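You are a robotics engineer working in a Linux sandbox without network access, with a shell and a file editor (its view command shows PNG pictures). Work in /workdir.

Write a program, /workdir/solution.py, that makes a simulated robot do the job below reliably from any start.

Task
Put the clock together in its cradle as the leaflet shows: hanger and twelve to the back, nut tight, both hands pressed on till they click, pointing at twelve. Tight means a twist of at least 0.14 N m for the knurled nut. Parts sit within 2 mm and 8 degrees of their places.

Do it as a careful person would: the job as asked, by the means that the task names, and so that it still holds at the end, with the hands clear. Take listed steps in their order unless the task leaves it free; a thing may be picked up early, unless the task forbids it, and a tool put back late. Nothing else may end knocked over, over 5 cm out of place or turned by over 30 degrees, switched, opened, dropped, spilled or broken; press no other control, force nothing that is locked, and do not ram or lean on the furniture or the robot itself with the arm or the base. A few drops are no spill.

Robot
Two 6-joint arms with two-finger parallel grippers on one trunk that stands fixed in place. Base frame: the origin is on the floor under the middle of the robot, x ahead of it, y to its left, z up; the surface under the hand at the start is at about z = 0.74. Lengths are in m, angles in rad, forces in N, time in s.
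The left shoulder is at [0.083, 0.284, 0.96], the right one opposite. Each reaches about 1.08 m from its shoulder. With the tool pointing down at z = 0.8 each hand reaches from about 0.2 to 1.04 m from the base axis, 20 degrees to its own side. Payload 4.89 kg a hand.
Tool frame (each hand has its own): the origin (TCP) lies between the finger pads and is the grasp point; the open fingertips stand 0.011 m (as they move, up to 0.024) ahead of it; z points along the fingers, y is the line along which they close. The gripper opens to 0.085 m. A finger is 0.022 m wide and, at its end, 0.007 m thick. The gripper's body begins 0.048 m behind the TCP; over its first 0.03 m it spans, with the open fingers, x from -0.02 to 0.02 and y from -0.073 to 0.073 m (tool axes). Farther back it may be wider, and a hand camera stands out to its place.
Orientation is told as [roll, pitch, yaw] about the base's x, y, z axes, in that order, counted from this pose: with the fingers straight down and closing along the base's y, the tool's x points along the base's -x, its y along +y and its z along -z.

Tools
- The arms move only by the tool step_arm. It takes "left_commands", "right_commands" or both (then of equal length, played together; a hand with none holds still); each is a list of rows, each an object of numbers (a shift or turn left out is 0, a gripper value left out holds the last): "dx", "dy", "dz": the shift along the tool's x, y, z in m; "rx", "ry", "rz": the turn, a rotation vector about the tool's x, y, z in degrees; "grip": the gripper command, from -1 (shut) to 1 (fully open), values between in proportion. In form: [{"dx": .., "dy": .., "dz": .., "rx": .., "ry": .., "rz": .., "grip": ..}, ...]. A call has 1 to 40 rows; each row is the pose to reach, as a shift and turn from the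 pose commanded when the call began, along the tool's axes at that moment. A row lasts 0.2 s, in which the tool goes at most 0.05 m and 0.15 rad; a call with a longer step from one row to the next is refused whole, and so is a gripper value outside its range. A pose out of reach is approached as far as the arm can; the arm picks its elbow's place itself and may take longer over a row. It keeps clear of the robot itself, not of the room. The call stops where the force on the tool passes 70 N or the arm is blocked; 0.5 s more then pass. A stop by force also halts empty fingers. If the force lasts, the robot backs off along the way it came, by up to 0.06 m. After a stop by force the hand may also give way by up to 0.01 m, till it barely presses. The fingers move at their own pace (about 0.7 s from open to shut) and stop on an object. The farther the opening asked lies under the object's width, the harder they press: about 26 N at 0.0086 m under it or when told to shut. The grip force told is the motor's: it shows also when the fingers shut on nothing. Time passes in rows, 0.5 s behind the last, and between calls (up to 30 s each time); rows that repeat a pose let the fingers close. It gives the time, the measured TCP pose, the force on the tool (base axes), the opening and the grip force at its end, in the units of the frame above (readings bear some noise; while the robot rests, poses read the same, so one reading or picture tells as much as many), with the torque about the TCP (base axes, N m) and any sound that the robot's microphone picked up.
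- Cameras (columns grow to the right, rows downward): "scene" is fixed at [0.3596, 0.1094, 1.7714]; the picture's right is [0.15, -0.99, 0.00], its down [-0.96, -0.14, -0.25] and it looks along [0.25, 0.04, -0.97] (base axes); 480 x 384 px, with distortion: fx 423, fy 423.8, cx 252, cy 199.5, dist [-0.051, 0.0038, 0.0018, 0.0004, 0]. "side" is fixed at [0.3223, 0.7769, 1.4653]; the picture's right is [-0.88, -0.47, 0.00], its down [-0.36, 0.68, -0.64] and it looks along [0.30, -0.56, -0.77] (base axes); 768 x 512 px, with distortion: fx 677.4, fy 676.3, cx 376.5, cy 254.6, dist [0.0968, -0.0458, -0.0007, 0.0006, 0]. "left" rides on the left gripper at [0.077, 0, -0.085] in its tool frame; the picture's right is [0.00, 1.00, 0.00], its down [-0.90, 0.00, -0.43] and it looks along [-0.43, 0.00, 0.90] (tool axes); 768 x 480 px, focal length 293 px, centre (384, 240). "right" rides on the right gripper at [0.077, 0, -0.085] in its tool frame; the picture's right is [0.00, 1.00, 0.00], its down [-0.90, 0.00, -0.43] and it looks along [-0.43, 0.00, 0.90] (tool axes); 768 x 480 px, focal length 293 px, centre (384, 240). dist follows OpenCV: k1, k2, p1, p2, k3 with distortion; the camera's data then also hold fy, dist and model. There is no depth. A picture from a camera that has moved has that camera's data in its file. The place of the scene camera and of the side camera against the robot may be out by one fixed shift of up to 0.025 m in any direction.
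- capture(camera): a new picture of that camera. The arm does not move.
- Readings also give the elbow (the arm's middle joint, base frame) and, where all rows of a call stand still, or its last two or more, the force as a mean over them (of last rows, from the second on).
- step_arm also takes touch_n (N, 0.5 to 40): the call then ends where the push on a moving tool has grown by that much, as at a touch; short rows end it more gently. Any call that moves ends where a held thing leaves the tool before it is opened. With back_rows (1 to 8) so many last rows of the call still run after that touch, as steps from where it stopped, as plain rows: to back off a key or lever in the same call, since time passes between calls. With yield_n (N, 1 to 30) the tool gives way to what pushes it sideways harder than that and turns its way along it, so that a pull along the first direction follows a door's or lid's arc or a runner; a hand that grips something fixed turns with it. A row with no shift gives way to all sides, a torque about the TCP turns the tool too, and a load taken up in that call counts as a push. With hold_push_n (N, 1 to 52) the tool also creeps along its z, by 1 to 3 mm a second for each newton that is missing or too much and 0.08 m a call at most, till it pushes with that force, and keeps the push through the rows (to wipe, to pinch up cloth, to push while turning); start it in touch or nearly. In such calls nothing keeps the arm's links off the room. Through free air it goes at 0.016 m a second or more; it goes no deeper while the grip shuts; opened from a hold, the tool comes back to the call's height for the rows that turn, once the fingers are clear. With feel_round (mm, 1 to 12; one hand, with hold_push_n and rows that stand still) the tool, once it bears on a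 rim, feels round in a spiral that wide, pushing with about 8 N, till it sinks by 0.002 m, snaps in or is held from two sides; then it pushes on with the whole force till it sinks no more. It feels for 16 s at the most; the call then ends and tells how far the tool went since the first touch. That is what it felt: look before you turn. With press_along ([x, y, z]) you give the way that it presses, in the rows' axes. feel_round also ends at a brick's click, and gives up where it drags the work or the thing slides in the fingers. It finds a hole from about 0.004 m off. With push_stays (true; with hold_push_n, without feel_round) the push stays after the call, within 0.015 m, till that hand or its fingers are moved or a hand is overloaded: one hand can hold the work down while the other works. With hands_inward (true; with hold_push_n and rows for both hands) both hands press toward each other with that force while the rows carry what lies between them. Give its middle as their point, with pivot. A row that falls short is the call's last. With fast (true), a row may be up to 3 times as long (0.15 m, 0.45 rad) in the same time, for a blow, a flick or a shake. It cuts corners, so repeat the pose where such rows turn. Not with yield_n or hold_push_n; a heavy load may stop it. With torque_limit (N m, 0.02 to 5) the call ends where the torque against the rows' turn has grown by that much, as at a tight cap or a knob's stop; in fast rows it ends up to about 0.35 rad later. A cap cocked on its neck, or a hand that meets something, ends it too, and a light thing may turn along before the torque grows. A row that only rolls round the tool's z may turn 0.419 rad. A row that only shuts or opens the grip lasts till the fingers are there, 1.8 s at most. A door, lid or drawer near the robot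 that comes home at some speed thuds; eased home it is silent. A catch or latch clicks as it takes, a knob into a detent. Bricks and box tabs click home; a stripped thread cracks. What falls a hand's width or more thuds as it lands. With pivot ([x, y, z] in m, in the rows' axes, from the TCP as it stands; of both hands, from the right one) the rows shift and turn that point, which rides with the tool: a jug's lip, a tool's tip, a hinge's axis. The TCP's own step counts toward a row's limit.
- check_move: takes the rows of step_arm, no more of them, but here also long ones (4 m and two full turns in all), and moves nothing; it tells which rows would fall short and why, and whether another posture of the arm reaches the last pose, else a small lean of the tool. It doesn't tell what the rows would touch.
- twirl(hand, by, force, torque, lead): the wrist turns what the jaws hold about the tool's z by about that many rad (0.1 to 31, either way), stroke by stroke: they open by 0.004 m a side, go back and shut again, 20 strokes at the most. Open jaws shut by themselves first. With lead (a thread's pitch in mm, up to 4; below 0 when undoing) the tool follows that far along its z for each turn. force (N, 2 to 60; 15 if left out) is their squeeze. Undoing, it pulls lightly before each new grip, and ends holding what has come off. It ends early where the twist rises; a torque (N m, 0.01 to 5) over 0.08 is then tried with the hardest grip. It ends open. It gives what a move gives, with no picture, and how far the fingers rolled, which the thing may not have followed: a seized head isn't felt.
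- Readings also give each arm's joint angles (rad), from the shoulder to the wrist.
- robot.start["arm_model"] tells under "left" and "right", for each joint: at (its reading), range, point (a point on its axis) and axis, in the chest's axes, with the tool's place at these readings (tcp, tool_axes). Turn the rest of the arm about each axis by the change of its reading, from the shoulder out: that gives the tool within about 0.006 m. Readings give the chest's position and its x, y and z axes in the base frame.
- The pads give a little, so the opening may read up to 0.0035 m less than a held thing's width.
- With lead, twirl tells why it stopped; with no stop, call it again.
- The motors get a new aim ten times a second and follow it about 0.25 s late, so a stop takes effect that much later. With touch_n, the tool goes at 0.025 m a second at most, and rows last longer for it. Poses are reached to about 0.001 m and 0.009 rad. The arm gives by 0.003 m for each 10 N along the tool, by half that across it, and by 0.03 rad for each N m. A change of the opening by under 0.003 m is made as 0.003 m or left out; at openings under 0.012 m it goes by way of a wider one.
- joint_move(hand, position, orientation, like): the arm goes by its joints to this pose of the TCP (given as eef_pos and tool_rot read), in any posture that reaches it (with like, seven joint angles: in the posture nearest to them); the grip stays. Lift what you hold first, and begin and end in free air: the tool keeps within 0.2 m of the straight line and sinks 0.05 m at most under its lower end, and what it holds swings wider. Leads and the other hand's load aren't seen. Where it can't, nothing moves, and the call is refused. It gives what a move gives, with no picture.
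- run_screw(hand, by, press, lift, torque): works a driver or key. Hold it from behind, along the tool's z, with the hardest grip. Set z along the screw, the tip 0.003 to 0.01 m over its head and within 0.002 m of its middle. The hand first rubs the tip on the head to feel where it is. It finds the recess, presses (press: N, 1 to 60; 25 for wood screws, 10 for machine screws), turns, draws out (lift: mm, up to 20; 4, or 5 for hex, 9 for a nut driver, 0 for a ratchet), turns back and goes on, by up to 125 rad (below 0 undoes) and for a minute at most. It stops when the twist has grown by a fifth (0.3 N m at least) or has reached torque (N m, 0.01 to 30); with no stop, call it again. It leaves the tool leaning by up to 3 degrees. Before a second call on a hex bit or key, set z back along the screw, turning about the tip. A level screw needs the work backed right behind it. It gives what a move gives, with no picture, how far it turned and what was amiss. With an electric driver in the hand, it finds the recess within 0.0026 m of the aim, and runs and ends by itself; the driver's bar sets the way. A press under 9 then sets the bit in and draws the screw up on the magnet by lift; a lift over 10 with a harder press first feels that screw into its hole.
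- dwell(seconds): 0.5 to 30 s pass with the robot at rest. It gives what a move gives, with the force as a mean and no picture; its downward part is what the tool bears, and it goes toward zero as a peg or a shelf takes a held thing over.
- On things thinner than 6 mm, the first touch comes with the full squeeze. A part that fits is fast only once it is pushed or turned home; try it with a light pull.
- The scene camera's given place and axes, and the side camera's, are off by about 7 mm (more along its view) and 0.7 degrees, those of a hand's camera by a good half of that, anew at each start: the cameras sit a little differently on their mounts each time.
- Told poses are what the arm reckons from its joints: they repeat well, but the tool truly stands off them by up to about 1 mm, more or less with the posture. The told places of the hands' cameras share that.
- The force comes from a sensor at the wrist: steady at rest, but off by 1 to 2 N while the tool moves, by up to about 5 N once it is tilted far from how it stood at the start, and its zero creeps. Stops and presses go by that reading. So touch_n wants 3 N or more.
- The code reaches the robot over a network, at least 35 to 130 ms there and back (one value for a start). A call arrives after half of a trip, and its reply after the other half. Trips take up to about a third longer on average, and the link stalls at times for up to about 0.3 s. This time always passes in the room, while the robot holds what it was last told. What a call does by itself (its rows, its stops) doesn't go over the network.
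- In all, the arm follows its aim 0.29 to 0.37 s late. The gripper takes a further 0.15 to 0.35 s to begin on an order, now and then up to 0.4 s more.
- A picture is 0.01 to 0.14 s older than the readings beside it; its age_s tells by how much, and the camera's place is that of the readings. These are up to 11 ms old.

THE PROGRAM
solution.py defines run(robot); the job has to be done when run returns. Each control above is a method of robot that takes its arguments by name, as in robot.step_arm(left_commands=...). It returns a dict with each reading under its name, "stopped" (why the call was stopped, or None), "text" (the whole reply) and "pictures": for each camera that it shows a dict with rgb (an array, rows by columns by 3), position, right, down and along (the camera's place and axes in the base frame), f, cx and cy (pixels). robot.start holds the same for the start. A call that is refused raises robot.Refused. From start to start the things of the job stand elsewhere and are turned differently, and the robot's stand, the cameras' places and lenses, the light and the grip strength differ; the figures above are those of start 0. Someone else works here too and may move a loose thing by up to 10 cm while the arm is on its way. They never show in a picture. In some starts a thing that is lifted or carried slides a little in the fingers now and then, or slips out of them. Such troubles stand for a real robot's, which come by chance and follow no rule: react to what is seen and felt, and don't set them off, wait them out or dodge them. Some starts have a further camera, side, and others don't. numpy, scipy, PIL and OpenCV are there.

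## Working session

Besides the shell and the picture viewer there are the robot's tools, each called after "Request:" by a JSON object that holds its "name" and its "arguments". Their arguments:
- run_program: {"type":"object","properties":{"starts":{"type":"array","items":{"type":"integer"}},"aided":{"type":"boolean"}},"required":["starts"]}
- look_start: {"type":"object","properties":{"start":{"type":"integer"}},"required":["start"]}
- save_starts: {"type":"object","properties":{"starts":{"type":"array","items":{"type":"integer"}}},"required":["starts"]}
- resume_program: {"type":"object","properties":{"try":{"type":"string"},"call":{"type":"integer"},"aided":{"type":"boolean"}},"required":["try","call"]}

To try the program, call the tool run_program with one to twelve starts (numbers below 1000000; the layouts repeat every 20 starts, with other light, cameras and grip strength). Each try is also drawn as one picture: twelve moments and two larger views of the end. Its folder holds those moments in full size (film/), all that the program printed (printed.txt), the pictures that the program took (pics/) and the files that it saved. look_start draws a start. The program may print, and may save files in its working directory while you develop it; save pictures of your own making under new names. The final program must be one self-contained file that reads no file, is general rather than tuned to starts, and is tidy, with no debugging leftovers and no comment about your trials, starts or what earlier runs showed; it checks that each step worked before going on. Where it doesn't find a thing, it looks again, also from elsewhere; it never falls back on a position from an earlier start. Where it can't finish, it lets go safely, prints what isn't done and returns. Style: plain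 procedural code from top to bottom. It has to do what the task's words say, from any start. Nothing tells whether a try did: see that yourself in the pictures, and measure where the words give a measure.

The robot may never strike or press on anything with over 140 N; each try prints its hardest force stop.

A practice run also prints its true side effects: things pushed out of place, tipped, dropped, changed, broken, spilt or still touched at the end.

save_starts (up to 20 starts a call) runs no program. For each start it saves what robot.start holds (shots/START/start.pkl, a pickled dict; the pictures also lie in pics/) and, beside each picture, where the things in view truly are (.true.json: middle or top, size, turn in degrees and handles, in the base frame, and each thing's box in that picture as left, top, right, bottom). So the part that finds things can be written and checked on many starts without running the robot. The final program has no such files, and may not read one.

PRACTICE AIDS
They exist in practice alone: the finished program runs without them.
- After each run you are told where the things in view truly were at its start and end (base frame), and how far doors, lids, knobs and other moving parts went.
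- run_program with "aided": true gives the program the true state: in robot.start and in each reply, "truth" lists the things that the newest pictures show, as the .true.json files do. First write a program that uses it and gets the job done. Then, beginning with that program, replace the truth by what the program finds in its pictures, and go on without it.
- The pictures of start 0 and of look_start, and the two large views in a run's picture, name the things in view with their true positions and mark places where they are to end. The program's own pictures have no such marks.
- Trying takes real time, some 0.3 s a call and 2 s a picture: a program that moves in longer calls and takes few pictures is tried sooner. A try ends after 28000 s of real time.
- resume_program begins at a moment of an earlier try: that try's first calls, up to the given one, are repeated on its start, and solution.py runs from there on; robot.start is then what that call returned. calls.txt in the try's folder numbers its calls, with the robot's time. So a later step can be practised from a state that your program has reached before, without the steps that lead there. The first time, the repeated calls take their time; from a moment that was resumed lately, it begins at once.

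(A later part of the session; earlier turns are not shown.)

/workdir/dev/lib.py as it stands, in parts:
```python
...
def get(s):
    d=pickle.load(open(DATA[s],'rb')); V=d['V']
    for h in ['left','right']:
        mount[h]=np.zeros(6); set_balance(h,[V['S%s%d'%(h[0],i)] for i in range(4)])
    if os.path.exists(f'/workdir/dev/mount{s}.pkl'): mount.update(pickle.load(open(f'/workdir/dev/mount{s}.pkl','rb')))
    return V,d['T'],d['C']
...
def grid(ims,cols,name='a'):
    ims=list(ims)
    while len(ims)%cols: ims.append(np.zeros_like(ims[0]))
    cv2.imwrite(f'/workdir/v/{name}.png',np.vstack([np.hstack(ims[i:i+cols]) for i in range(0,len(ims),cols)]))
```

```bash
cd /workdir; ls -la . src dev runs | head -100; cat src/10_motion.py
```

```text
.:
total 48
drwxr-xr-x  9 agent agent 4096 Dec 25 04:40 .
drwxr-xr-x 22 root  root  4096 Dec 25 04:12 ..
drwxr-xr-x  2 agent agent 4096 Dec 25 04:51 dev
drwxr-xr-x  2 agent agent 4096 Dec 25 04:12 pics
drwxr-xr-x 18 agent agent 4096 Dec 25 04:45 runs
drwxr-xr-x 22 agent agent 4096 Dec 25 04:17 shots
-rw-r--r--  1 agent agent 6958 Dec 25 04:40 solution.py
drwxr-xr-x  2 agent agent 4096 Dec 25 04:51 src
drwxr-xr-x  3 agent agent 4096 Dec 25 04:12 start0
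drwxr-xr-x  2 agent agent 4096 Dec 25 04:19 v

dev:
total 72
drwxr-xr-x 2 agent agent 4096 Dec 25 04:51 .
drwxr-xr-x 9 agent agent 4096 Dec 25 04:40 ..
-rw-r--r-- 1 agent agent 2848 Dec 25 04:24 ba.py
-rw-r--r-- 1 agent agent 2620 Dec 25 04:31 base.py
-rw-r--r-- 1 agent agent 2485 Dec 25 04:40 collect.py
-rw-r--r-- 1 agent agent 1607 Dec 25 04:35 crad.py
-rw-r--r-- 1 agent agent  430 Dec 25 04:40 cradles.json
-rw-r--r-- 1 agent agent 1949 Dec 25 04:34 dots.py
-rw-r--r-- 1 agent agent 2156 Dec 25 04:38 dots2.py
-rw-r--r-- 1 agent agent  843 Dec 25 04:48 lib.py
-rw-r--r-- 1 agent agent 2028 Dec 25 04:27 meas.py
-rw-r--r-- 1 agent agent  393 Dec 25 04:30 meas2.py
-rw-r--r-- 1 agent agent  590 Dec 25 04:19 mont.py
-rw-r--r-- 1 agent agent 1727 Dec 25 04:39 simcal.py
-rw-r--r-- 1 agent agent  783 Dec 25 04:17 sum.py
-rw-r--r-- 1 agent agent  402 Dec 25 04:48 t1.py
-rw-r--r-- 1 agent agent 1131 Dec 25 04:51 t2.py
-rw-r--r-- 1 agent agent  176 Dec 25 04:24 x0.npy

runs:
total 72
drwxr-xr-x 18 agent agent 4096 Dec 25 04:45 .
drwxr-xr-x  9 agent agent 4096 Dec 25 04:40 ..
drwxr-xr-x  4 agent agent 4096 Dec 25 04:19 002_start0
drwxr-xr-x  4 agent agent 4096 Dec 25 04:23 003_start0
drwxr-xr-x  4 agent agent 4096 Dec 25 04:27 004_start0
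drwxr-xr-x  4 agent agent 4096 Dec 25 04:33 005_start6
drwxr-xr-x  4 agent agent 4096 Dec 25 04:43 006_start0
drwxr-xr-x  4 agent agent 4096 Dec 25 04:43 006_start9
drwxr-xr-x  4 agent agent 4096 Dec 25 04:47 007_start1
drwxr-xr-x  4 agent agent 4096 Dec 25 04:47 007_start10
drwxr-xr-x  4 agent agent 4096 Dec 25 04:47 007_start11
drwxr-xr-x  4 agent agent 4096 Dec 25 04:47 007_start14
drwxr-xr-x  4 agent agent 4096 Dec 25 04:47 007_start16
drwxr-xr-x  4 agent agent 4096 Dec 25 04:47 007_start18
drwxr-xr-x  4 agent agent 4096 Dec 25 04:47 007_start19
drwxr-xr-x  4 agent agent 4096 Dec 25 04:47 007_start2
drwxr-xr-x  4 agent agent 4096 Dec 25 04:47 007_start4
drwxr-xr-x  4 agent agent 4096 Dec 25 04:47 007_start7

src:
total 32
drwxr-xr-x 2 agent agent 4096 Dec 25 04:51 .
drwxr-xr-x 9 agent agent 4096 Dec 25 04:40 ..
-rw-r--r-- 1 agent agent 3720 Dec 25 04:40 10_motion.py
-rw-r--r-- 1 agent agent 3045 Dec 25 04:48 20_camera.py
-rw-r--r-- 1 agent agent 6647 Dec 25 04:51 30_shapes.py
-rw-r--r-- 1 agent agent 7522 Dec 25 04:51 40_vision.py
import cv2
import numpy as np
from scipy.optimize import least_squares
from scipy.spatial.transform import Rotation

UP = np.array([0.0, 0.0, 1.0])
TOOL_DOWN = np.diag([-1.0, 1.0, -1.0])
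FULL_OPENING = 0.085
TIP = 0.0241                    # fingertips ahead of the TCP, jaws half shut or less
CAMERA_PLACE = np.array([0.077, 0.0, -0.085])
CAMERA_AXES = np.array([[0.0, -0.90283, -0.43], [1.0, 0.0, 0.0], [0.0, -0.43, 0.90283]])

now = {}                        # the latest readings
aim = {}                        # per hand: commanded x, y, z, roll, pitch, yaw
mount = {}                      # per hand: the camera's shift and turn off its told mount
balance = {}                    # per hand: colour gains that make the table grey


class Trouble(Exception):
    """A step that could not be done."""


def wrap(angle):
    return (angle + np.pi) % (2 * np.pi) - np.pi


def unit(vector):
    return vector / np.maximum(np.linalg.norm(vector, axis=-1, keepdims=True), 1e-12)


def heading(angle):
    return np.array([np.cos(angle), np.sin(angle), 0.0])


def turn(rpy):
    return Rotation.from_euler('xyz', rpy).as_matrix()


def tool_axes(pose):
    return turn(pose[3:]) @ TOOL_DOWN


def tool_pose(place, yaw=0.0, pitch=0.0, roll=0.0):
    return np.r_[place, roll, pitch, yaw]


def raised(pose, by):
    return pose + np.r_[0.0, 0.0, by, 0.0, 0.0, 0.0]


def read_pose(hand):
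    pose = np.r_[now[hand + '_eef_pos'], now[hand + '_tool_rot']]
    if hand in aim:
        pose[5] = aim[hand][5] + wrap(pose[5] - aim[hand][5])
    return pose


def path(start, goal, step):
    count = max(np.linalg.norm(goal[:3] - start[:3]) / step, np.abs(goal[3:] - start[3:]).sum() / 0.14, 1)
    return list(np.linspace(start, goal, int(np.ceil(count)) + 1)[1:])


def rows_for(hand, poses):
    axes = tool_axes(aim[hand])
    rows = []
    for pose in poses:
        shift = axes.T @ (pose[:3] - aim[hand][:3])
        twist = Rotation.from_matrix(axes.T @ tool_axes(pose)).as_rotvec(degrees=True)
        rows.append(dict(zip(('dx', 'dy', 'dz', 'rx', 'ry', 'rz'), map(float, [*shift, *twist]))))
    return rows


def play(robot, hand, poses, **options):
    """Run the tool through these poses. Gives the reason for a stop, or None."""
    for first in range(0, len(poses), 20):
        part = poses[first:first + 20]
        now.update(robot.step_arm(**{hand + '_commands': rows_for(hand, part)}, **options))
        if now['stopped']:
            aim[hand] = read_pose(hand)
            return now['stopped']
        aim[hand] = part[-1].copy()
    return None


def move(robot, hand, *goals, step=0.04):
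    """Move through free air by way of these poses and come to rest."""
    poses = [aim[hand]]
    for goal in goals:
        poses += path(poses[-1], goal, step)
    stop = play(robot, hand, poses[1:] + [poses[-1]] * 2)
    miss = read_pose(hand) - aim[hand]
    if np.linalg.norm(miss[:3]) > 0.003 or np.abs(miss[3:]).max() > 0.03:
        aim[hand] += miss
        stop = stop or 'fell short'
    else:
        aim[hand] += 0.4 * miss
    return stop


def set_jaws(robot, hand, opening):
    command = float(np.clip(2 * opening / FULL_OPENING - 1, -1, 1))
    now.update(robot.step_arm(**{hand + '_commands': [{'grip': command}]}))


def look(robot, hand):
    picture = robot.capture(camera=hand)['pictures'][hand]
    axes = np.column_stack([picture['right'], picture['down'], picture['along']])
    return {'hand': hand, 'rgb': np.asarray(picture['rgb']), 'f': picture['f'],
            'centre': np.array([picture['cx'], picture['cy']]), 'opening': now[hand + '_width'],
            'place': np.array(now[hand + '_eef_pos']),
            'axes': Rotation.from_matrix(axes @ CAMERA_AXES.T).as_matrix()}
```

```bash
cd /workdir; cat src/20_camera.py src/30_shapes.py src/40_vision.py
```

```text
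def camera(view, error=None):
    """Place and axes of the camera that took this view."""
    error = mount[view['hand']] if error is None else error
    return (view['place'] + view['axes'] @ (CAMERA_PLACE + error[:3]),
            view['axes'] @ Rotation.from_rotvec(error[3:]).as_matrix() @ CAMERA_AXES)


def project(view, points, error=None):
    place, axes = camera(view, error)
    local = (points - place) @ axes
    return local[..., :2] / np.maximum(local[..., 2:], 1e-3) * view['f'] + view['centre']


def sample(image, pixels):
    grid = pixels.astype(np.float32).reshape(len(pixels), -1, 2)
    values = cv2.remap(image, grid, None, cv2.INTER_LINEAR, borderMode=cv2.BORDER_REPLICATE)
    return values.reshape(pixels.shape[:-1] + image.shape[2:])


def colours(view):
    """The picture with its colour cast taken out."""
    if 'colours' not in view:
        view['colours'] = view['rgb'].astype(np.float32) * balance[view['hand']]
    return view['colours']


def set_balance(hand, views):
    """Most of what a survey shows is grey table."""
    pixels = np.concatenate([v['rgb'][20:280:4, 100:-100:4].reshape(-1, 3) for v in views]).astype(float) + 1
    grey = np.median(pixels / pixels.mean(1, keepdims=True), 0)
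    balance[hand] = (1 / 255 / grey).astype(np.float32)


def clear_of_gripper(view):
    """Mask of the picture's pixels that show neither the fingers nor the gripper's body."""
    if 'clear' not in view:
        mask = np.full(view['rgb'].shape[:2], 255, np.uint8)
        half = view['opening'] / 2
        tip = TIP - 0.013 * max(0.0, (half - 0.02) / 0.0225) ** 2
        margin = 0.0007 if mount[view['hand']].any() else 0.005
        finger = [(0.011, half - margin, tip + margin), (0.011, half + 0.008 + margin, tip + margin),
                  (0.012, half + 0.016 + margin, tip - 0.03), (0.012, half - margin, tip - 0.04)]
        linkage = [(0.016, half + 0.003, tip - 0.03), (0.02, half + 0.036, tip - 0.03),
                   (0.02, 0.08, -0.055), (0.02, min(half, 0.012), -0.05)]
        body = [(0.02, -0.08, -0.042), (0.02, 0.08, -0.042), (0.02, 0.08, -0.07), (0.02, -0.08, -0.07)]
        for part in (finger, linkage, body):
            for side in (-1, 1):
                corners = np.array([(sign * x, side * y, z) for x, y, z in part for sign in (-1, 1)])
                pixels = project(view, view['place'] + corners @ view['axes'].T)
                cv2.fillConvexPoly(mask, cv2.convexHull(np.round(pixels).astype(np.int32)), 0)
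        mask[:3], mask[-3:], mask[:, :3], mask[:, -3:] = 0, 0, 0, 0
        view['clear'] = mask
    return view['clear']


def plan_view(view, middle, reach, cell):
    """The view redrawn from straight above on the level of middle: rows along x, columns along y."""
    count = int(reach / cell)
    steps = np.arange(-count, count + 1) * cell
    grid = middle + steps[:, None, None] * [1, 0, 0] + steps[None, :, None] * [0, 1, 0]
    pixels = project(view, grid)
    return sample(colours(view), pixels), sample(clear_of_gripper(view), pixels) > 250


# The parts. Each has its origin in the middle of its top face and its x axis toward
# the hanger, the twelve or the tip. Outlines are given in mm.

def frame(place, axes=np.eye(3)):
    matrix = np.eye(4)
    matrix[:3, :3], matrix[:3, 3] = axes, place
    return matrix


def placed(pose, points):
    return points @ pose[:3, :3].T + pose[:3, 3]


def yaw_of(pose):
    return np.arctan2(pose[1, 0], pose[0, 0])


def tilt_of(pose):
    return np.arccos(np.clip(pose[2, 2], -1, 1))


def arc(radius, middle=(0, 0), first=0.0, last=360.0, count=24):
    angles = np.radians(np.linspace(first, last, count + 1))
    return np.c_[np.cos(angles), np.sin(angles)] * radius + middle


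def rounded_square(half, radius):
    signs = ((1, 1), (-1, 1), (-1, -1), (1, -1))
    corners = [arc(radius, np.multiply(s, half - radius), 90 * i, 90 * i + 90, 6) for i, s in enumerate(signs)]
    return np.vstack(corners + [corners[0][:1]])


def trace(line, z, gap):
    """Evenly spaced points along a line, and the normals to the right of its way."""
    line = np.asarray(line, float)
    length = np.r_[0, np.cumsum(np.linalg.norm(np.diff(line, axis=0), axis=1))]
    count = max(2, int(length[-1] / gap))
    at = (np.arange(count) + 0.5) * length[-1] / count
    points, ahead, behind = (np.c_[np.interp(at + d, length, line[:, 0]), np.interp(at + d, length, line[:, 1])]
                             for d in (0, gap / 3, -gap / 3))
    way = unit(ahead - behind)
    return np.c_[points, np.full(count, z)] / 1000, np.c_[way[:, 1], -way[:, 0], np.zeros(count)]


def wall(line, top, bottom, gap=1.0, crease=False):
    """Edges of an upright wall: its top shows where it faces away (1), its foot where it faces the camera (-1)."""
    edges = [(*trace(line, top, gap), 0 if crease else 1)]
    return edges if bottom is None else edges + [(*trace(line, bottom, gap), -1)]


def spots(lines, z=0.0, gap=2.0):
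    return np.vstack([trace(line, z, gap)[0] for line in lines])


def circle(radius, middle=(0, 0)):
    return arc(radius, middle, count=72)


def leanings(yaws=(0,), lean=0.0):
    flat = [turn([0, 0, np.radians(yaw)]) for yaw in yaws]
    return np.array(flat + [Rotation.from_rotvec(lean * heading(a)).as_matrix()
                            for a in np.arange(12 if lean else 0) * np.pi / 6])


def ring_shape(colour, outer, inner, height):
    face = spots([circle(inner + 1.8), circle((inner + outer) / 2), circle(outer - 1.6)])
    cues = [(colour, face, spots([circle(outer + 1.8), circle(outer + 3.5)]))]
    if colour != 'dark':
        cues.append((colour, face, spots([circle(1.0), circle(inner - 1.7)], gap=1.0)))
    thick = height > 3
    edges = wall(circle(outer), -0.2, 0.2 - height, 0.7, thick)
    edges += wall(circle(inner)[::-1], -0.2, None if thick else 0.2 - height, 0.7, thick)
    return {'cues': cues, 'edges': edges, 'turns': leanings(lean=0.55), 'round': True,
            'radius': outer / 1000, 'height': height / 1000}


def hand_shape(colour, hole, root, waist, widest, length):
    upper = np.array([(length, 0.4), (waist, widest), (6.6, root)])
    tail = np.array([(-6.6, 3.2), (-18, 4.2), (-18, -4.2), (-6.6, -3.2)])
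    blade = np.vstack([upper[::-1] * [1, -1], upper])
    edges = wall(blade, -1.9, -4.1, 1.5) + wall(tail, -1.9, -4.1)
    edges += wall(circle(7.1), -0.2, None, 0.5, True) + wall(circle(hole)[::-1], -0.1, None, 0.6, True)
    for first in (40, 220):
        edges += wall(arc(7.1, first=first, last=first + 100), -0.2, -5.8, 0.7)[1:]
    cues = [(colour, spots([circle(5.0)]), spots([arc(10.5, first=a, last=a + 100) for a in (40, 220)]))]
    for first, last in ((-16, -9), (9, length / 2), (length / 2, length - 10)):
        inside = spots([[(first, y), (last, y)] for y in (-1, 1)], -2)
        cues.append((colour, inside, spots([[(first, y), (last, y)] for y in (-8.5, 8.5)], -2)))
    return {'cues': cues, 'edges': edges, 'turns': leanings(range(0, 360, 3)), 'radius': 0.0072, 'height': 0.006}


def movement_shape():
    hanger = [(28, -8.9), (50, -8.9), (50, 8.9), (28, 8.9)]
    body = spots([rounded_square(25, 6), rounded_square(20, 5)], gap=5)
    bush = np.array([(0, 0, z / 1000) for z in range(2, 15, 2)])
    sides = [[(25, -16), (25, 16)], [(-25, -16), (-25, 16)], [(-16, 25), (16, 25)], [(-16, -25), (16, -25)]]
    cues = [('dark', body, spots([rounded_square(37, 14)], -8, 5)), ('yellow', bush, body),
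            ('dark', spots(sides, gap=4), spots([arc(2.5, (x, y), count=4) for x in (-30, 30) for y in (-30, 30)]))]
    return {'cues': cues[:2], 'edges': wall(rounded_square(28, 7.5), -0.3, -15.7, 1.5), 'posts': SHAFT,
            'hanger': wall(hanger, -0.5, -1.8) + wall(circle(3.9, (42, 0))[::-1], -0.5, -1.8),
            'turns': leanings(range(0, 90, 5)), 'radius': 0.004, 'height': 0.016}


def cradle_shape():
    edges, clips = wall(rounded_square(33.7, 1.5), -0.4, None, 2.0), []
    for index, signs in enumerate(((1, 1), (-1, 1), (-1, -1), (1, -1))):
        inner, middle, outer = (arc(r, np.multiply(signs, 20.8), 90 * index, 90 * index + 90) for r in (7.7, 9.7, 11.7))
        edges += wall(np.vstack([outer, inner[::-1], outer[:1]]), 7, 0, 0.8)
        clips.append(middle)
    top = spots([rounded_square(8, 4), rounded_square(20, 14), circle(25)], gap=5)
    return {'cues': [('wood', top, spots([clip], 6.5)) for clip in clips], 'edges': edges,
            'turns': leanings(range(-45, 45, 3))}


def dial_shape():
    hours = [80 * heading(np.pi / 6 * hour)[:2] for hour in range(1, 12)]
    between = [80 * heading(np.pi / 6 * (hour + 0.5))[:2] for hour in range(12)]
    edges = wall(circle(89.9), -0.3, -5.7, 6.0)
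    for dot in hours:
        edges += wall(circle(2.7, dot), 0, None, 1.2, True)
    gaps = spots([circle(1.0, middle) for middle in between], gap=3)
    cues = [('dark', spots([circle(86), circle(72)], gap=8), spots([circle(97), circle(101)], -3, 8)),
            ('yellow', spots([circle(0.8, dot) for dot in hours], gap=2), gaps),
            ('yellow', spots([[(73, -4), (73, 4), (75, 3), (75, -3)]], gap=1.5), gaps)]
    return {'cues': cues, 'edges': edges, 'turns': leanings(np.arange(0, 360, 1.5)), 'height': 0.006}


SHAFT = [(0.0039, 0.002, 0.014), (0.0026, 0.0185, 0.023), (0.00175, 0.0255, 0.029)]    # radius, from, to
SHAPES = {'cradle': cradle_shape(), 'movement': movement_shape(), 'dial': dial_shape(),
          'rubber washer': ring_shape('dark', 13, 4.4, 2), 'brass washer': ring_shape('yellow', 10.5, 4.4, 1.6),
          'nut': ring_shape('pale', 10.4, 4.2, 7),
          'hour hand': hand_shape('yellow', 2.9, 3.3, 35, 5.2, 53),
          'minute hand': hand_shape('pale', 2.0, 3.1, 50, 3.9, 75)}


def channel(view, name):
    """A picture of one colour quality, scaled so that a clear difference is about 2."""
    if name not in view:
        red, green, blue = cv2.split(cv2.GaussianBlur(colours(view), (0, 0), 0.6))
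        most = np.maximum(np.maximum(red, green), blue) + 0.05
        if name == 'dark':
            view[name] = -np.log(most) / 0.14
        elif name == 'pale':
            view[name] = np.log(np.minimum(np.minimum(red, green), blue) + 0.05) / 0.06
        elif name == 'yellow':
            view[name] = np.clip(np.minimum(2 * green - red - blue, red - blue) / most, 0, 0.25) / 0.04
        else:
            view[name] = np.clip((red - blue) / most, 0, 0.4) / 0.07
    return view[name]


def likeness(view, cues, places, turns):
    """For each pose, how well the colours on and beside the part differ as they should (1 at best)."""
    scores = []
    for name, on, off in cues:
        pixels = project(view, places[:, None] + np.vstack([on, off]) @ turns.transpose(0, 2, 1))
        values = sample(channel(view, name), pixels)
        seen = sample(clear_of_gripper(view), pixels) > 250
        level = (values[:, :len(on)].mean(1) + values[:, len(on):].mean(1)) / 2
        votes = np.tanh(values - level[:, None]) * seen
        scores.append((votes[:, :len(on)].mean(1) - votes[:, len(on):].mean(1)) / 2)
    return (np.min(scores, 0) + np.mean(scores, 0)) / 2


def candidates(view, cues, middle, reach, count):
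    """Places on the level of middle where the part's colours, averaged over all its turns, fit best."""
    name, on, off = cues[0]
    size = np.linalg.norm(off[:, :2], axis=1).max()
    cell = np.clip(size / 16, 0.001, 0.002)
    steps = np.arange(-int(reach / cell), int(reach / cell) + 1) * cell
    grid = middle + steps[:, None, None] * [1, 0, 0] + steps[None, :, None] * [0, 1, 0]
    pixels = project(view, grid)
    span = np.arange(-int(size / cell) - 2, int(size / cell) + 3) * cell
    radii = np.hypot(span[:, None], span[None, :])
    weights = []
    for points in (on, off):
        weight = np.exp(-((radii[..., None] - np.linalg.norm(points[:, :2], axis=1)) / cell) ** 2).sum(2)
        weights.append((weight / weight.sum()).astype(np.float32))
    plan = sample(channel(view, name), pixels)
    inside, outside = (cv2.filter2D(plan, -1, weight) for weight in weights)
    unrest = np.sqrt(np.maximum(cv2.filter2D(plan * plan, -1, weights[0]) - inside ** 2, 0))
    score = (inside - outside) / (unrest + 1.5)
    score[cv2.filter2D((sample(clear_of_gripper(view), pixels) > 250).astype(np.float32), -1, weights[0]) < 0.7] = 0
    peaks = np.argwhere((score == cv2.dilate(score, np.ones((9, 9)))) & (score > 0.25))
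    peaks = sorted(peaks, key=lambda peak: -score[tuple(peak)])[:count]
    return [grid[tuple(peak)] for peak in peaks], cell


def detect(view, kind, middle, reach, count=8):
    """Likely poses of a part in one view, as (score, pose), the best first."""
    shape = SHAPES[kind]
    places, cell = candidates(view, shape['cues'], middle, reach, count)
    around = np.array([(x, y, 0) for x in range(-2, 3) for y in range(-2, 3)])
    found = []
    for place in places:
        turns = shape['turns']
        for step in (2.0 * cell, cell, 0.4 * cell):
            pairs = np.array([(a, t) for a in range(len(around)) for t in range(len(turns))])
            scores = likeness(view, shape['cues'], place + step * around[pairs[:, 0]], turns[pairs[:, 1]])
            order = pairs[np.argsort(-scores)]
            place, turns = place + step * around[order[0, 0]], turns[list(dict.fromkeys(order[:, 1]))[:6]]
        found.append((scores.max(), frame(place, turns[0])))
    return sorted(found, key=lambda item: -item[0])


def shown_edges(view, edges, posts, pose):
    """The points of the part's edges that this view can show, and the ways in which the edges run there."""
    eye = pose[:3, :3].T @ (camera(view)[0] - pose[:3, 3])
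    points, ways = [], []
    for spot, normal, side in edges:
        keep = side * np.sum((eye - spot) * normal, axis=1) <= 0
        points.append(spot[keep])
        ways.append(np.cross(UP, normal[keep]))
    for radius, low, high in posts:
        heights = np.arange(low, high, 0.0005)[:, None]
        for sign in (-1, 1):
            points.append(sign * radius * unit(np.cross(UP, eye)) + heights * UP)
            ways.append(np.ones_like(heights) * UP)
    return np.vstack(points), np.vstack(ways)


def find_edges(view, points, ways, pose, reach):
    """Look across each expected edge for the real one. Gives the points seen, their pixels, normals and strengths."""
    pixels = project(view, placed(pose, points))
    along = unit(project(view, placed(pose, points + 1e-4 * ways)) - pixels)
    keep = sample(clear_of_gripper(view), pixels) > 250
    if not keep.any():
        return points[:0], pixels[:0], pixels[:0], np.zeros(0)
    points, pixels, along = points[keep], pixels[keep], along[keep]
    normal = along[:, ::-1] * [1, -1]
    offsets = np.arange(-reach - 1, reach + 1.01, 0.25)
    line = pixels[:, None] + offsets[:, None] * normal[:, None]
    profile = sum(sample(colours(view), line + shift * along[:, None]) for shift in (-1, 0, 1)) / 3
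    slope = np.linalg.norm(profile[:, 6:] - profile[:, :-6], axis=2)
    slope /= np.linalg.norm(profile[:, 6:] + profile[:, :-6], axis=2) ** 0.5 + 0.1
    offsets = offsets[3:-3]
    peak = (slope[:, 1:-1] >= slope[:, :-2]) & (slope[:, 1:-1] > slope[:, 2:])
    merit = peak * slope[:, 1:-1] * np.exp(-(offsets[1:-1] / reach) ** 2)
    rows, best = np.arange(len(points)), merit.argmax(1) + 1
    before, top, after = slope[rows, best - 1], slope[rows, best], slope[rows, best + 1]
    offset = offsets[best] + 0.125 * np.clip((after - before) / np.maximum(2 * top - before - after, 1e-6), -1, 1)
    strength = np.clip((top - 0.012) / 0.04, 0, 1) * peak.any(1)
    return points, pixels + offset[:, None] * normal, normal, strength


def nudged(pose, change, axes):
    return frame(pose[:3, 3] + axes @ change[:3], Rotation.from_rotvec(axes @ change[3:]).as_matrix() @ pose[:3, :3])


def fit(views, edges, posts, start, spread, axes=np.eye(3), reaches=(4, 3, 2, 1.5)):
    """Refine a pose till the part's edges lie on those in the views.

    spread tells how far start may be off, along and about axes. Gives the pose and the share of edges met.
    """
    change, pose, support = np.zeros(6), start, 0.0
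    for reach in reaches:
        hits = [find_edges(view, *shown_edges(view, edges, posts, pose), pose, reach) for view in views]
        strength = np.concatenate([hit[3] for hit in hits])
        if len(strength) < 12:
            return start, 0.0

        def misses(trial):
            at = nudged(start, trial, axes)
            return np.concatenate([np.sum((project(view, placed(at, points)) - pixels) * normal, axis=1)
                                   for view, (points, pixels, normal, _) in zip(views, hits)])

        for _ in range(4):
            miss = misses(change)
            slopes = np.column_stack([(misses(change + step) - miss) / 1e-6 for step in np.eye(6) * 1e-6])
            weight = strength / (1 + (miss / (0.3 * reach)) ** 2)
            stiffness = slopes.T @ (slopes * weight[:, None]) + np.diag(1 / np.square(spread))
            change = change - np.linalg.solve(stiffness, slopes.T @ (weight * miss) + change / np.square(spread))
        pose = nudged(start, change, axes)
        support = np.mean(strength * np.exp(-(misses(change) / 0.9) ** 2))
    return pose, support
```

```bash
cd /workdir; cat dev/lib.py dev/t2.py dev/collect.py dev/cradles.json
```

```text
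import glob,pickle,os
for f in sorted(glob.glob('/workdir/src/[1-4]*.py')): exec(compile(open(f).read(),f,'exec'))
DATA={int(f.split('start')[1].split('/')[0]):f for f in sorted(glob.glob('/workdir/runs/00[67]_*/data.pkl'))}
def get(s):
    d=pickle.load(open(DATA[s],'rb')); V=d['V']
    for h in ['left','right']:
        mount[h]=np.zeros(6); set_balance(h,[V['S%s%d'%(h[0],i)] for i in range(4)])
    if os.path.exists(f'/workdir/dev/mount{s}.pkl'): mount.update(pickle.load(open(f'/workdir/dev/mount{s}.pkl','rb')))
    return V,d['T'],d['C']
def u8(im): return np.clip(im[::-1,::-1,::-1]*255,0,255).astype('u1').copy()
def grid(ims,cols,name='a'):
    ims=list(ims)
    while len(ims)%cols: ims.append(np.zeros_like(ims[0]))
    cv2.imwrite(f'/workdir/v/{name}.png',np.vstack([np.hstack(ims[i:i+cols]) for i in range(0,len(ims),cols)]))
exec(open('dev/lib.py').read())
import time,sys
NM={'movement':'clock movement','dial':'poured clock face','nut':'knurled nut'}
def truth(T,C,k):
    if k=='cradle': return C,0
    t=T[NM.get(k,k)]; a=np.radians(t['yaw']+90); P=np.array(t['centre'],float)
    P=P-{'movement':.011,'hour hand':.0175,'minute hand':.0285}.get(k,0)*heading(a); P[2]=0.756 if k=='movement' else t['centre'][2]+SHAPES[k]['height']/2
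    return P,a
LEVEL={'cradle':0.804,'dial':0.821,'movement':0.756,'nut':0.751}
if __name__=='__main__':
  for k in sys.argv[1:] or SHAPES:
    t0=time.time(); print(k)
    for s in sorted(DATA):
        V,T,C=get(s); P,a=truth(T,C,k); good=[];bad=[0]
        for n in [n for n in V if n[0]=='S']:
            c=camera(V[n])[0]; f=detect(V[n],k,np.r_[c[0]+0.1,c[1],LEVEL.get(k,0.757)],0.36)
            g=[x for x in f if np.linalg.norm(x[1][:2,3]-P[:2])<0.018]
            if g: good.append(int(g[0][0]*100))
            bad+=[int(x[0]*100) for x in f if np.linalg.norm(x[1][:2,3]-P[:2])>=0.018]
        print('  ',s,sorted(good)[::-1][:4],sorted(bad)[::-1][:2],end='')
    print('\n',round((time.time()-t0)/12,1),'s')
import pickle
def thing(r, name):
    for t in r['truth']:
        if t['name'] == name: return t
CAL=[((0,0,.12),0,0,0),((0.03,0.06,.13),60,0,0),((0,0,.045),120,0,0),((0,0,.075),80,28,0),((0,0,.075),80,-28,0),((0,0,.075),0,-28,0),((0,0,.075),0,28,0),((0,0,.045),0,0,0),((0.03,-0.06,.13),-60,0,0),((0,0,.045),-110,0,0)]
def run(robot):
    now.update(robot.start); V={}
    for h in ['left','right']: aim[h]=read_pose(h)
    T={t['name']:t for t in robot.start['truth']}
    key=min(LAY,key=lambda k:np.hypot(*(np.array(LAY[k][0])-T['poured clock face']['centre'][:2])))
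    C=np.r_[LAY[key][1],0.804]
    def v(h,name,*poses):
        s=move(robot,h,*poses)
        if s: print(name,s[:80])
        V[name]=look(robot,h)
    def hop(h,name,pose):
        a=aim[h].copy(); a[2]=max(a[2],0.9); b=pose.copy(); b[2]=max(b[2],0.9); v(h,name,a,b,pose)
    for i,(x,y) in enumerate([(0.5,0.42),(0.74,0.42),(0.74,0.12),(0.5,0.12)]):
        v('right','Sr%d'%i,tool_pose([x,y-0.54,1.03])) if i<2 else None
        v('left','Sl%d'%i,tool_pose([x,y,1.03])) if i<2 else None
    move(robot,'right',tool_pose([0.74,-0.42,1.03])); V['Sr2']=look(robot,'right'); v('left','Sl2',tool_pose([0.74,0.12,1.03]))
    v('right','Sr3',tool_pose([0.5,-0.42,1.03])); v('left','Sl3',tool_pose([0.5,0.12,1.03]))
    def cal(h,P):
        for i,(s,yaw,pitch,roll) in enumerate(CAL):
            p=tool_pose(P,*np.radians([yaw,pitch,roll])); p[:3]-=tool_axes(p)@s
            if i==0: hop(h,'K%s%d'%(h[0],i),p)
            else: v(h,'K%s%d'%(h[0],i),p)
    cal('left',np.array(T['poured clock face']['centre'])+[0,0,0.003])
    M=np.array(T['clock movement']['centre'])-0.011*heading(np.radians(T['clock movement']['yaw']+90)); M[2]=0.756
    def trio(h,tag,P,yaw,low):
        hop(h,tag+'0',tool_pose(P+0.12*UP,yaw+1.0)); v(h,tag+'1',tool_pose(P+0.12*UP,yaw-1.0)); v(h,tag+'2',tool_pose(P+0.12*UP,yaw),tool_pose(P+low*UP,yaw))
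    move(robot,'left',raised(aim['left'],0.1),tool_pose([0.4,0.6,1.03]))
    cal('right',np.array(T['rubber washer']['centre']))
    set_jaws(robot,'right',0.04)
    trio('right','mov',M,0,0.075); trio('right','cradle',C,0,0.06)
    trio('right','nut',np.array(T['knurled nut']['centre']),0,0.05)
    trio('right','brass',np.array(T['brass washer']['centre']),0,0.05)
    for n,d in [('hour',0.0175),('minute',0.0285)]:
        t=T[n+' hand']; a=np.radians(t['yaw']+90); trio('right',n,np.array(t['centre'])-d*heading(a),a,0.05)
    pickle.dump(dict(V=V,T=T,C=C),open('data.pkl','wb'))
{"0": [0.684, 0.175], "1": [0.633, 0.119], "2": [0.636, 0.173], "3": [0.736, 0.066], "4": [0.683, -0.031], "5": [0.735, 0.02], "6": [0.583, 0.017], "7": [0.685, 0.015], "8": [0.679, 0.167], "9": [0.641, -0.032], "10": [0.687, -0.03], "11": [0.741, 0.171], "12": [0.687, 0.119], "13": [0.735, -0.03], "14": [0.783, 0.073], "15": [0.687, 0.114], "16": [0.688, 0.07], "17": [0.736, 0.067], "18": [0.635, 0.168], "19": [0.685, 0.167]}
```

View /workdir/start0/pics/000_scene.png

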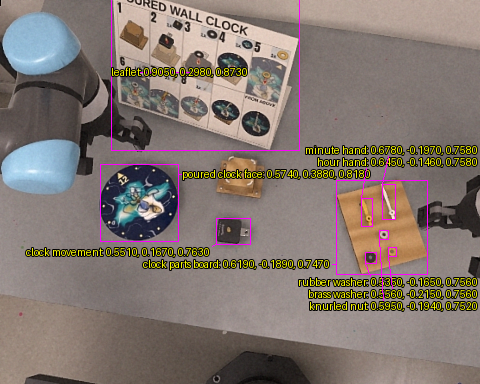

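View /workdir/start0/pics/000_side.png

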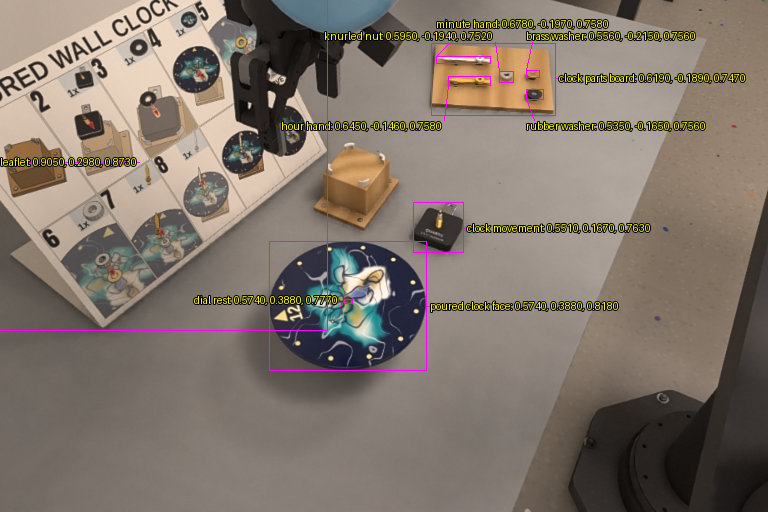

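```bash
cd /workdir; cat > dev/t3.py <<'E'
exec(open('dev/lib.py').read())
import sys
V,T,C=get(int(sys.argv[1]))
ims=[cv2.resize(V[n]['rgb'][:,:,::-1],None,fx=.66,fy=.66,interpolation=cv2.INTER_AREA) for n in sys.argv[2:]]
grid(ims,3)
E
python3 dev/t3.py 1 Sr0 Sr1 Sl2 Kr0 Kr2 Kr3 Kl0 Kl2 Kl3 mov0 mov2 hour2
```

```text
(no output)
```

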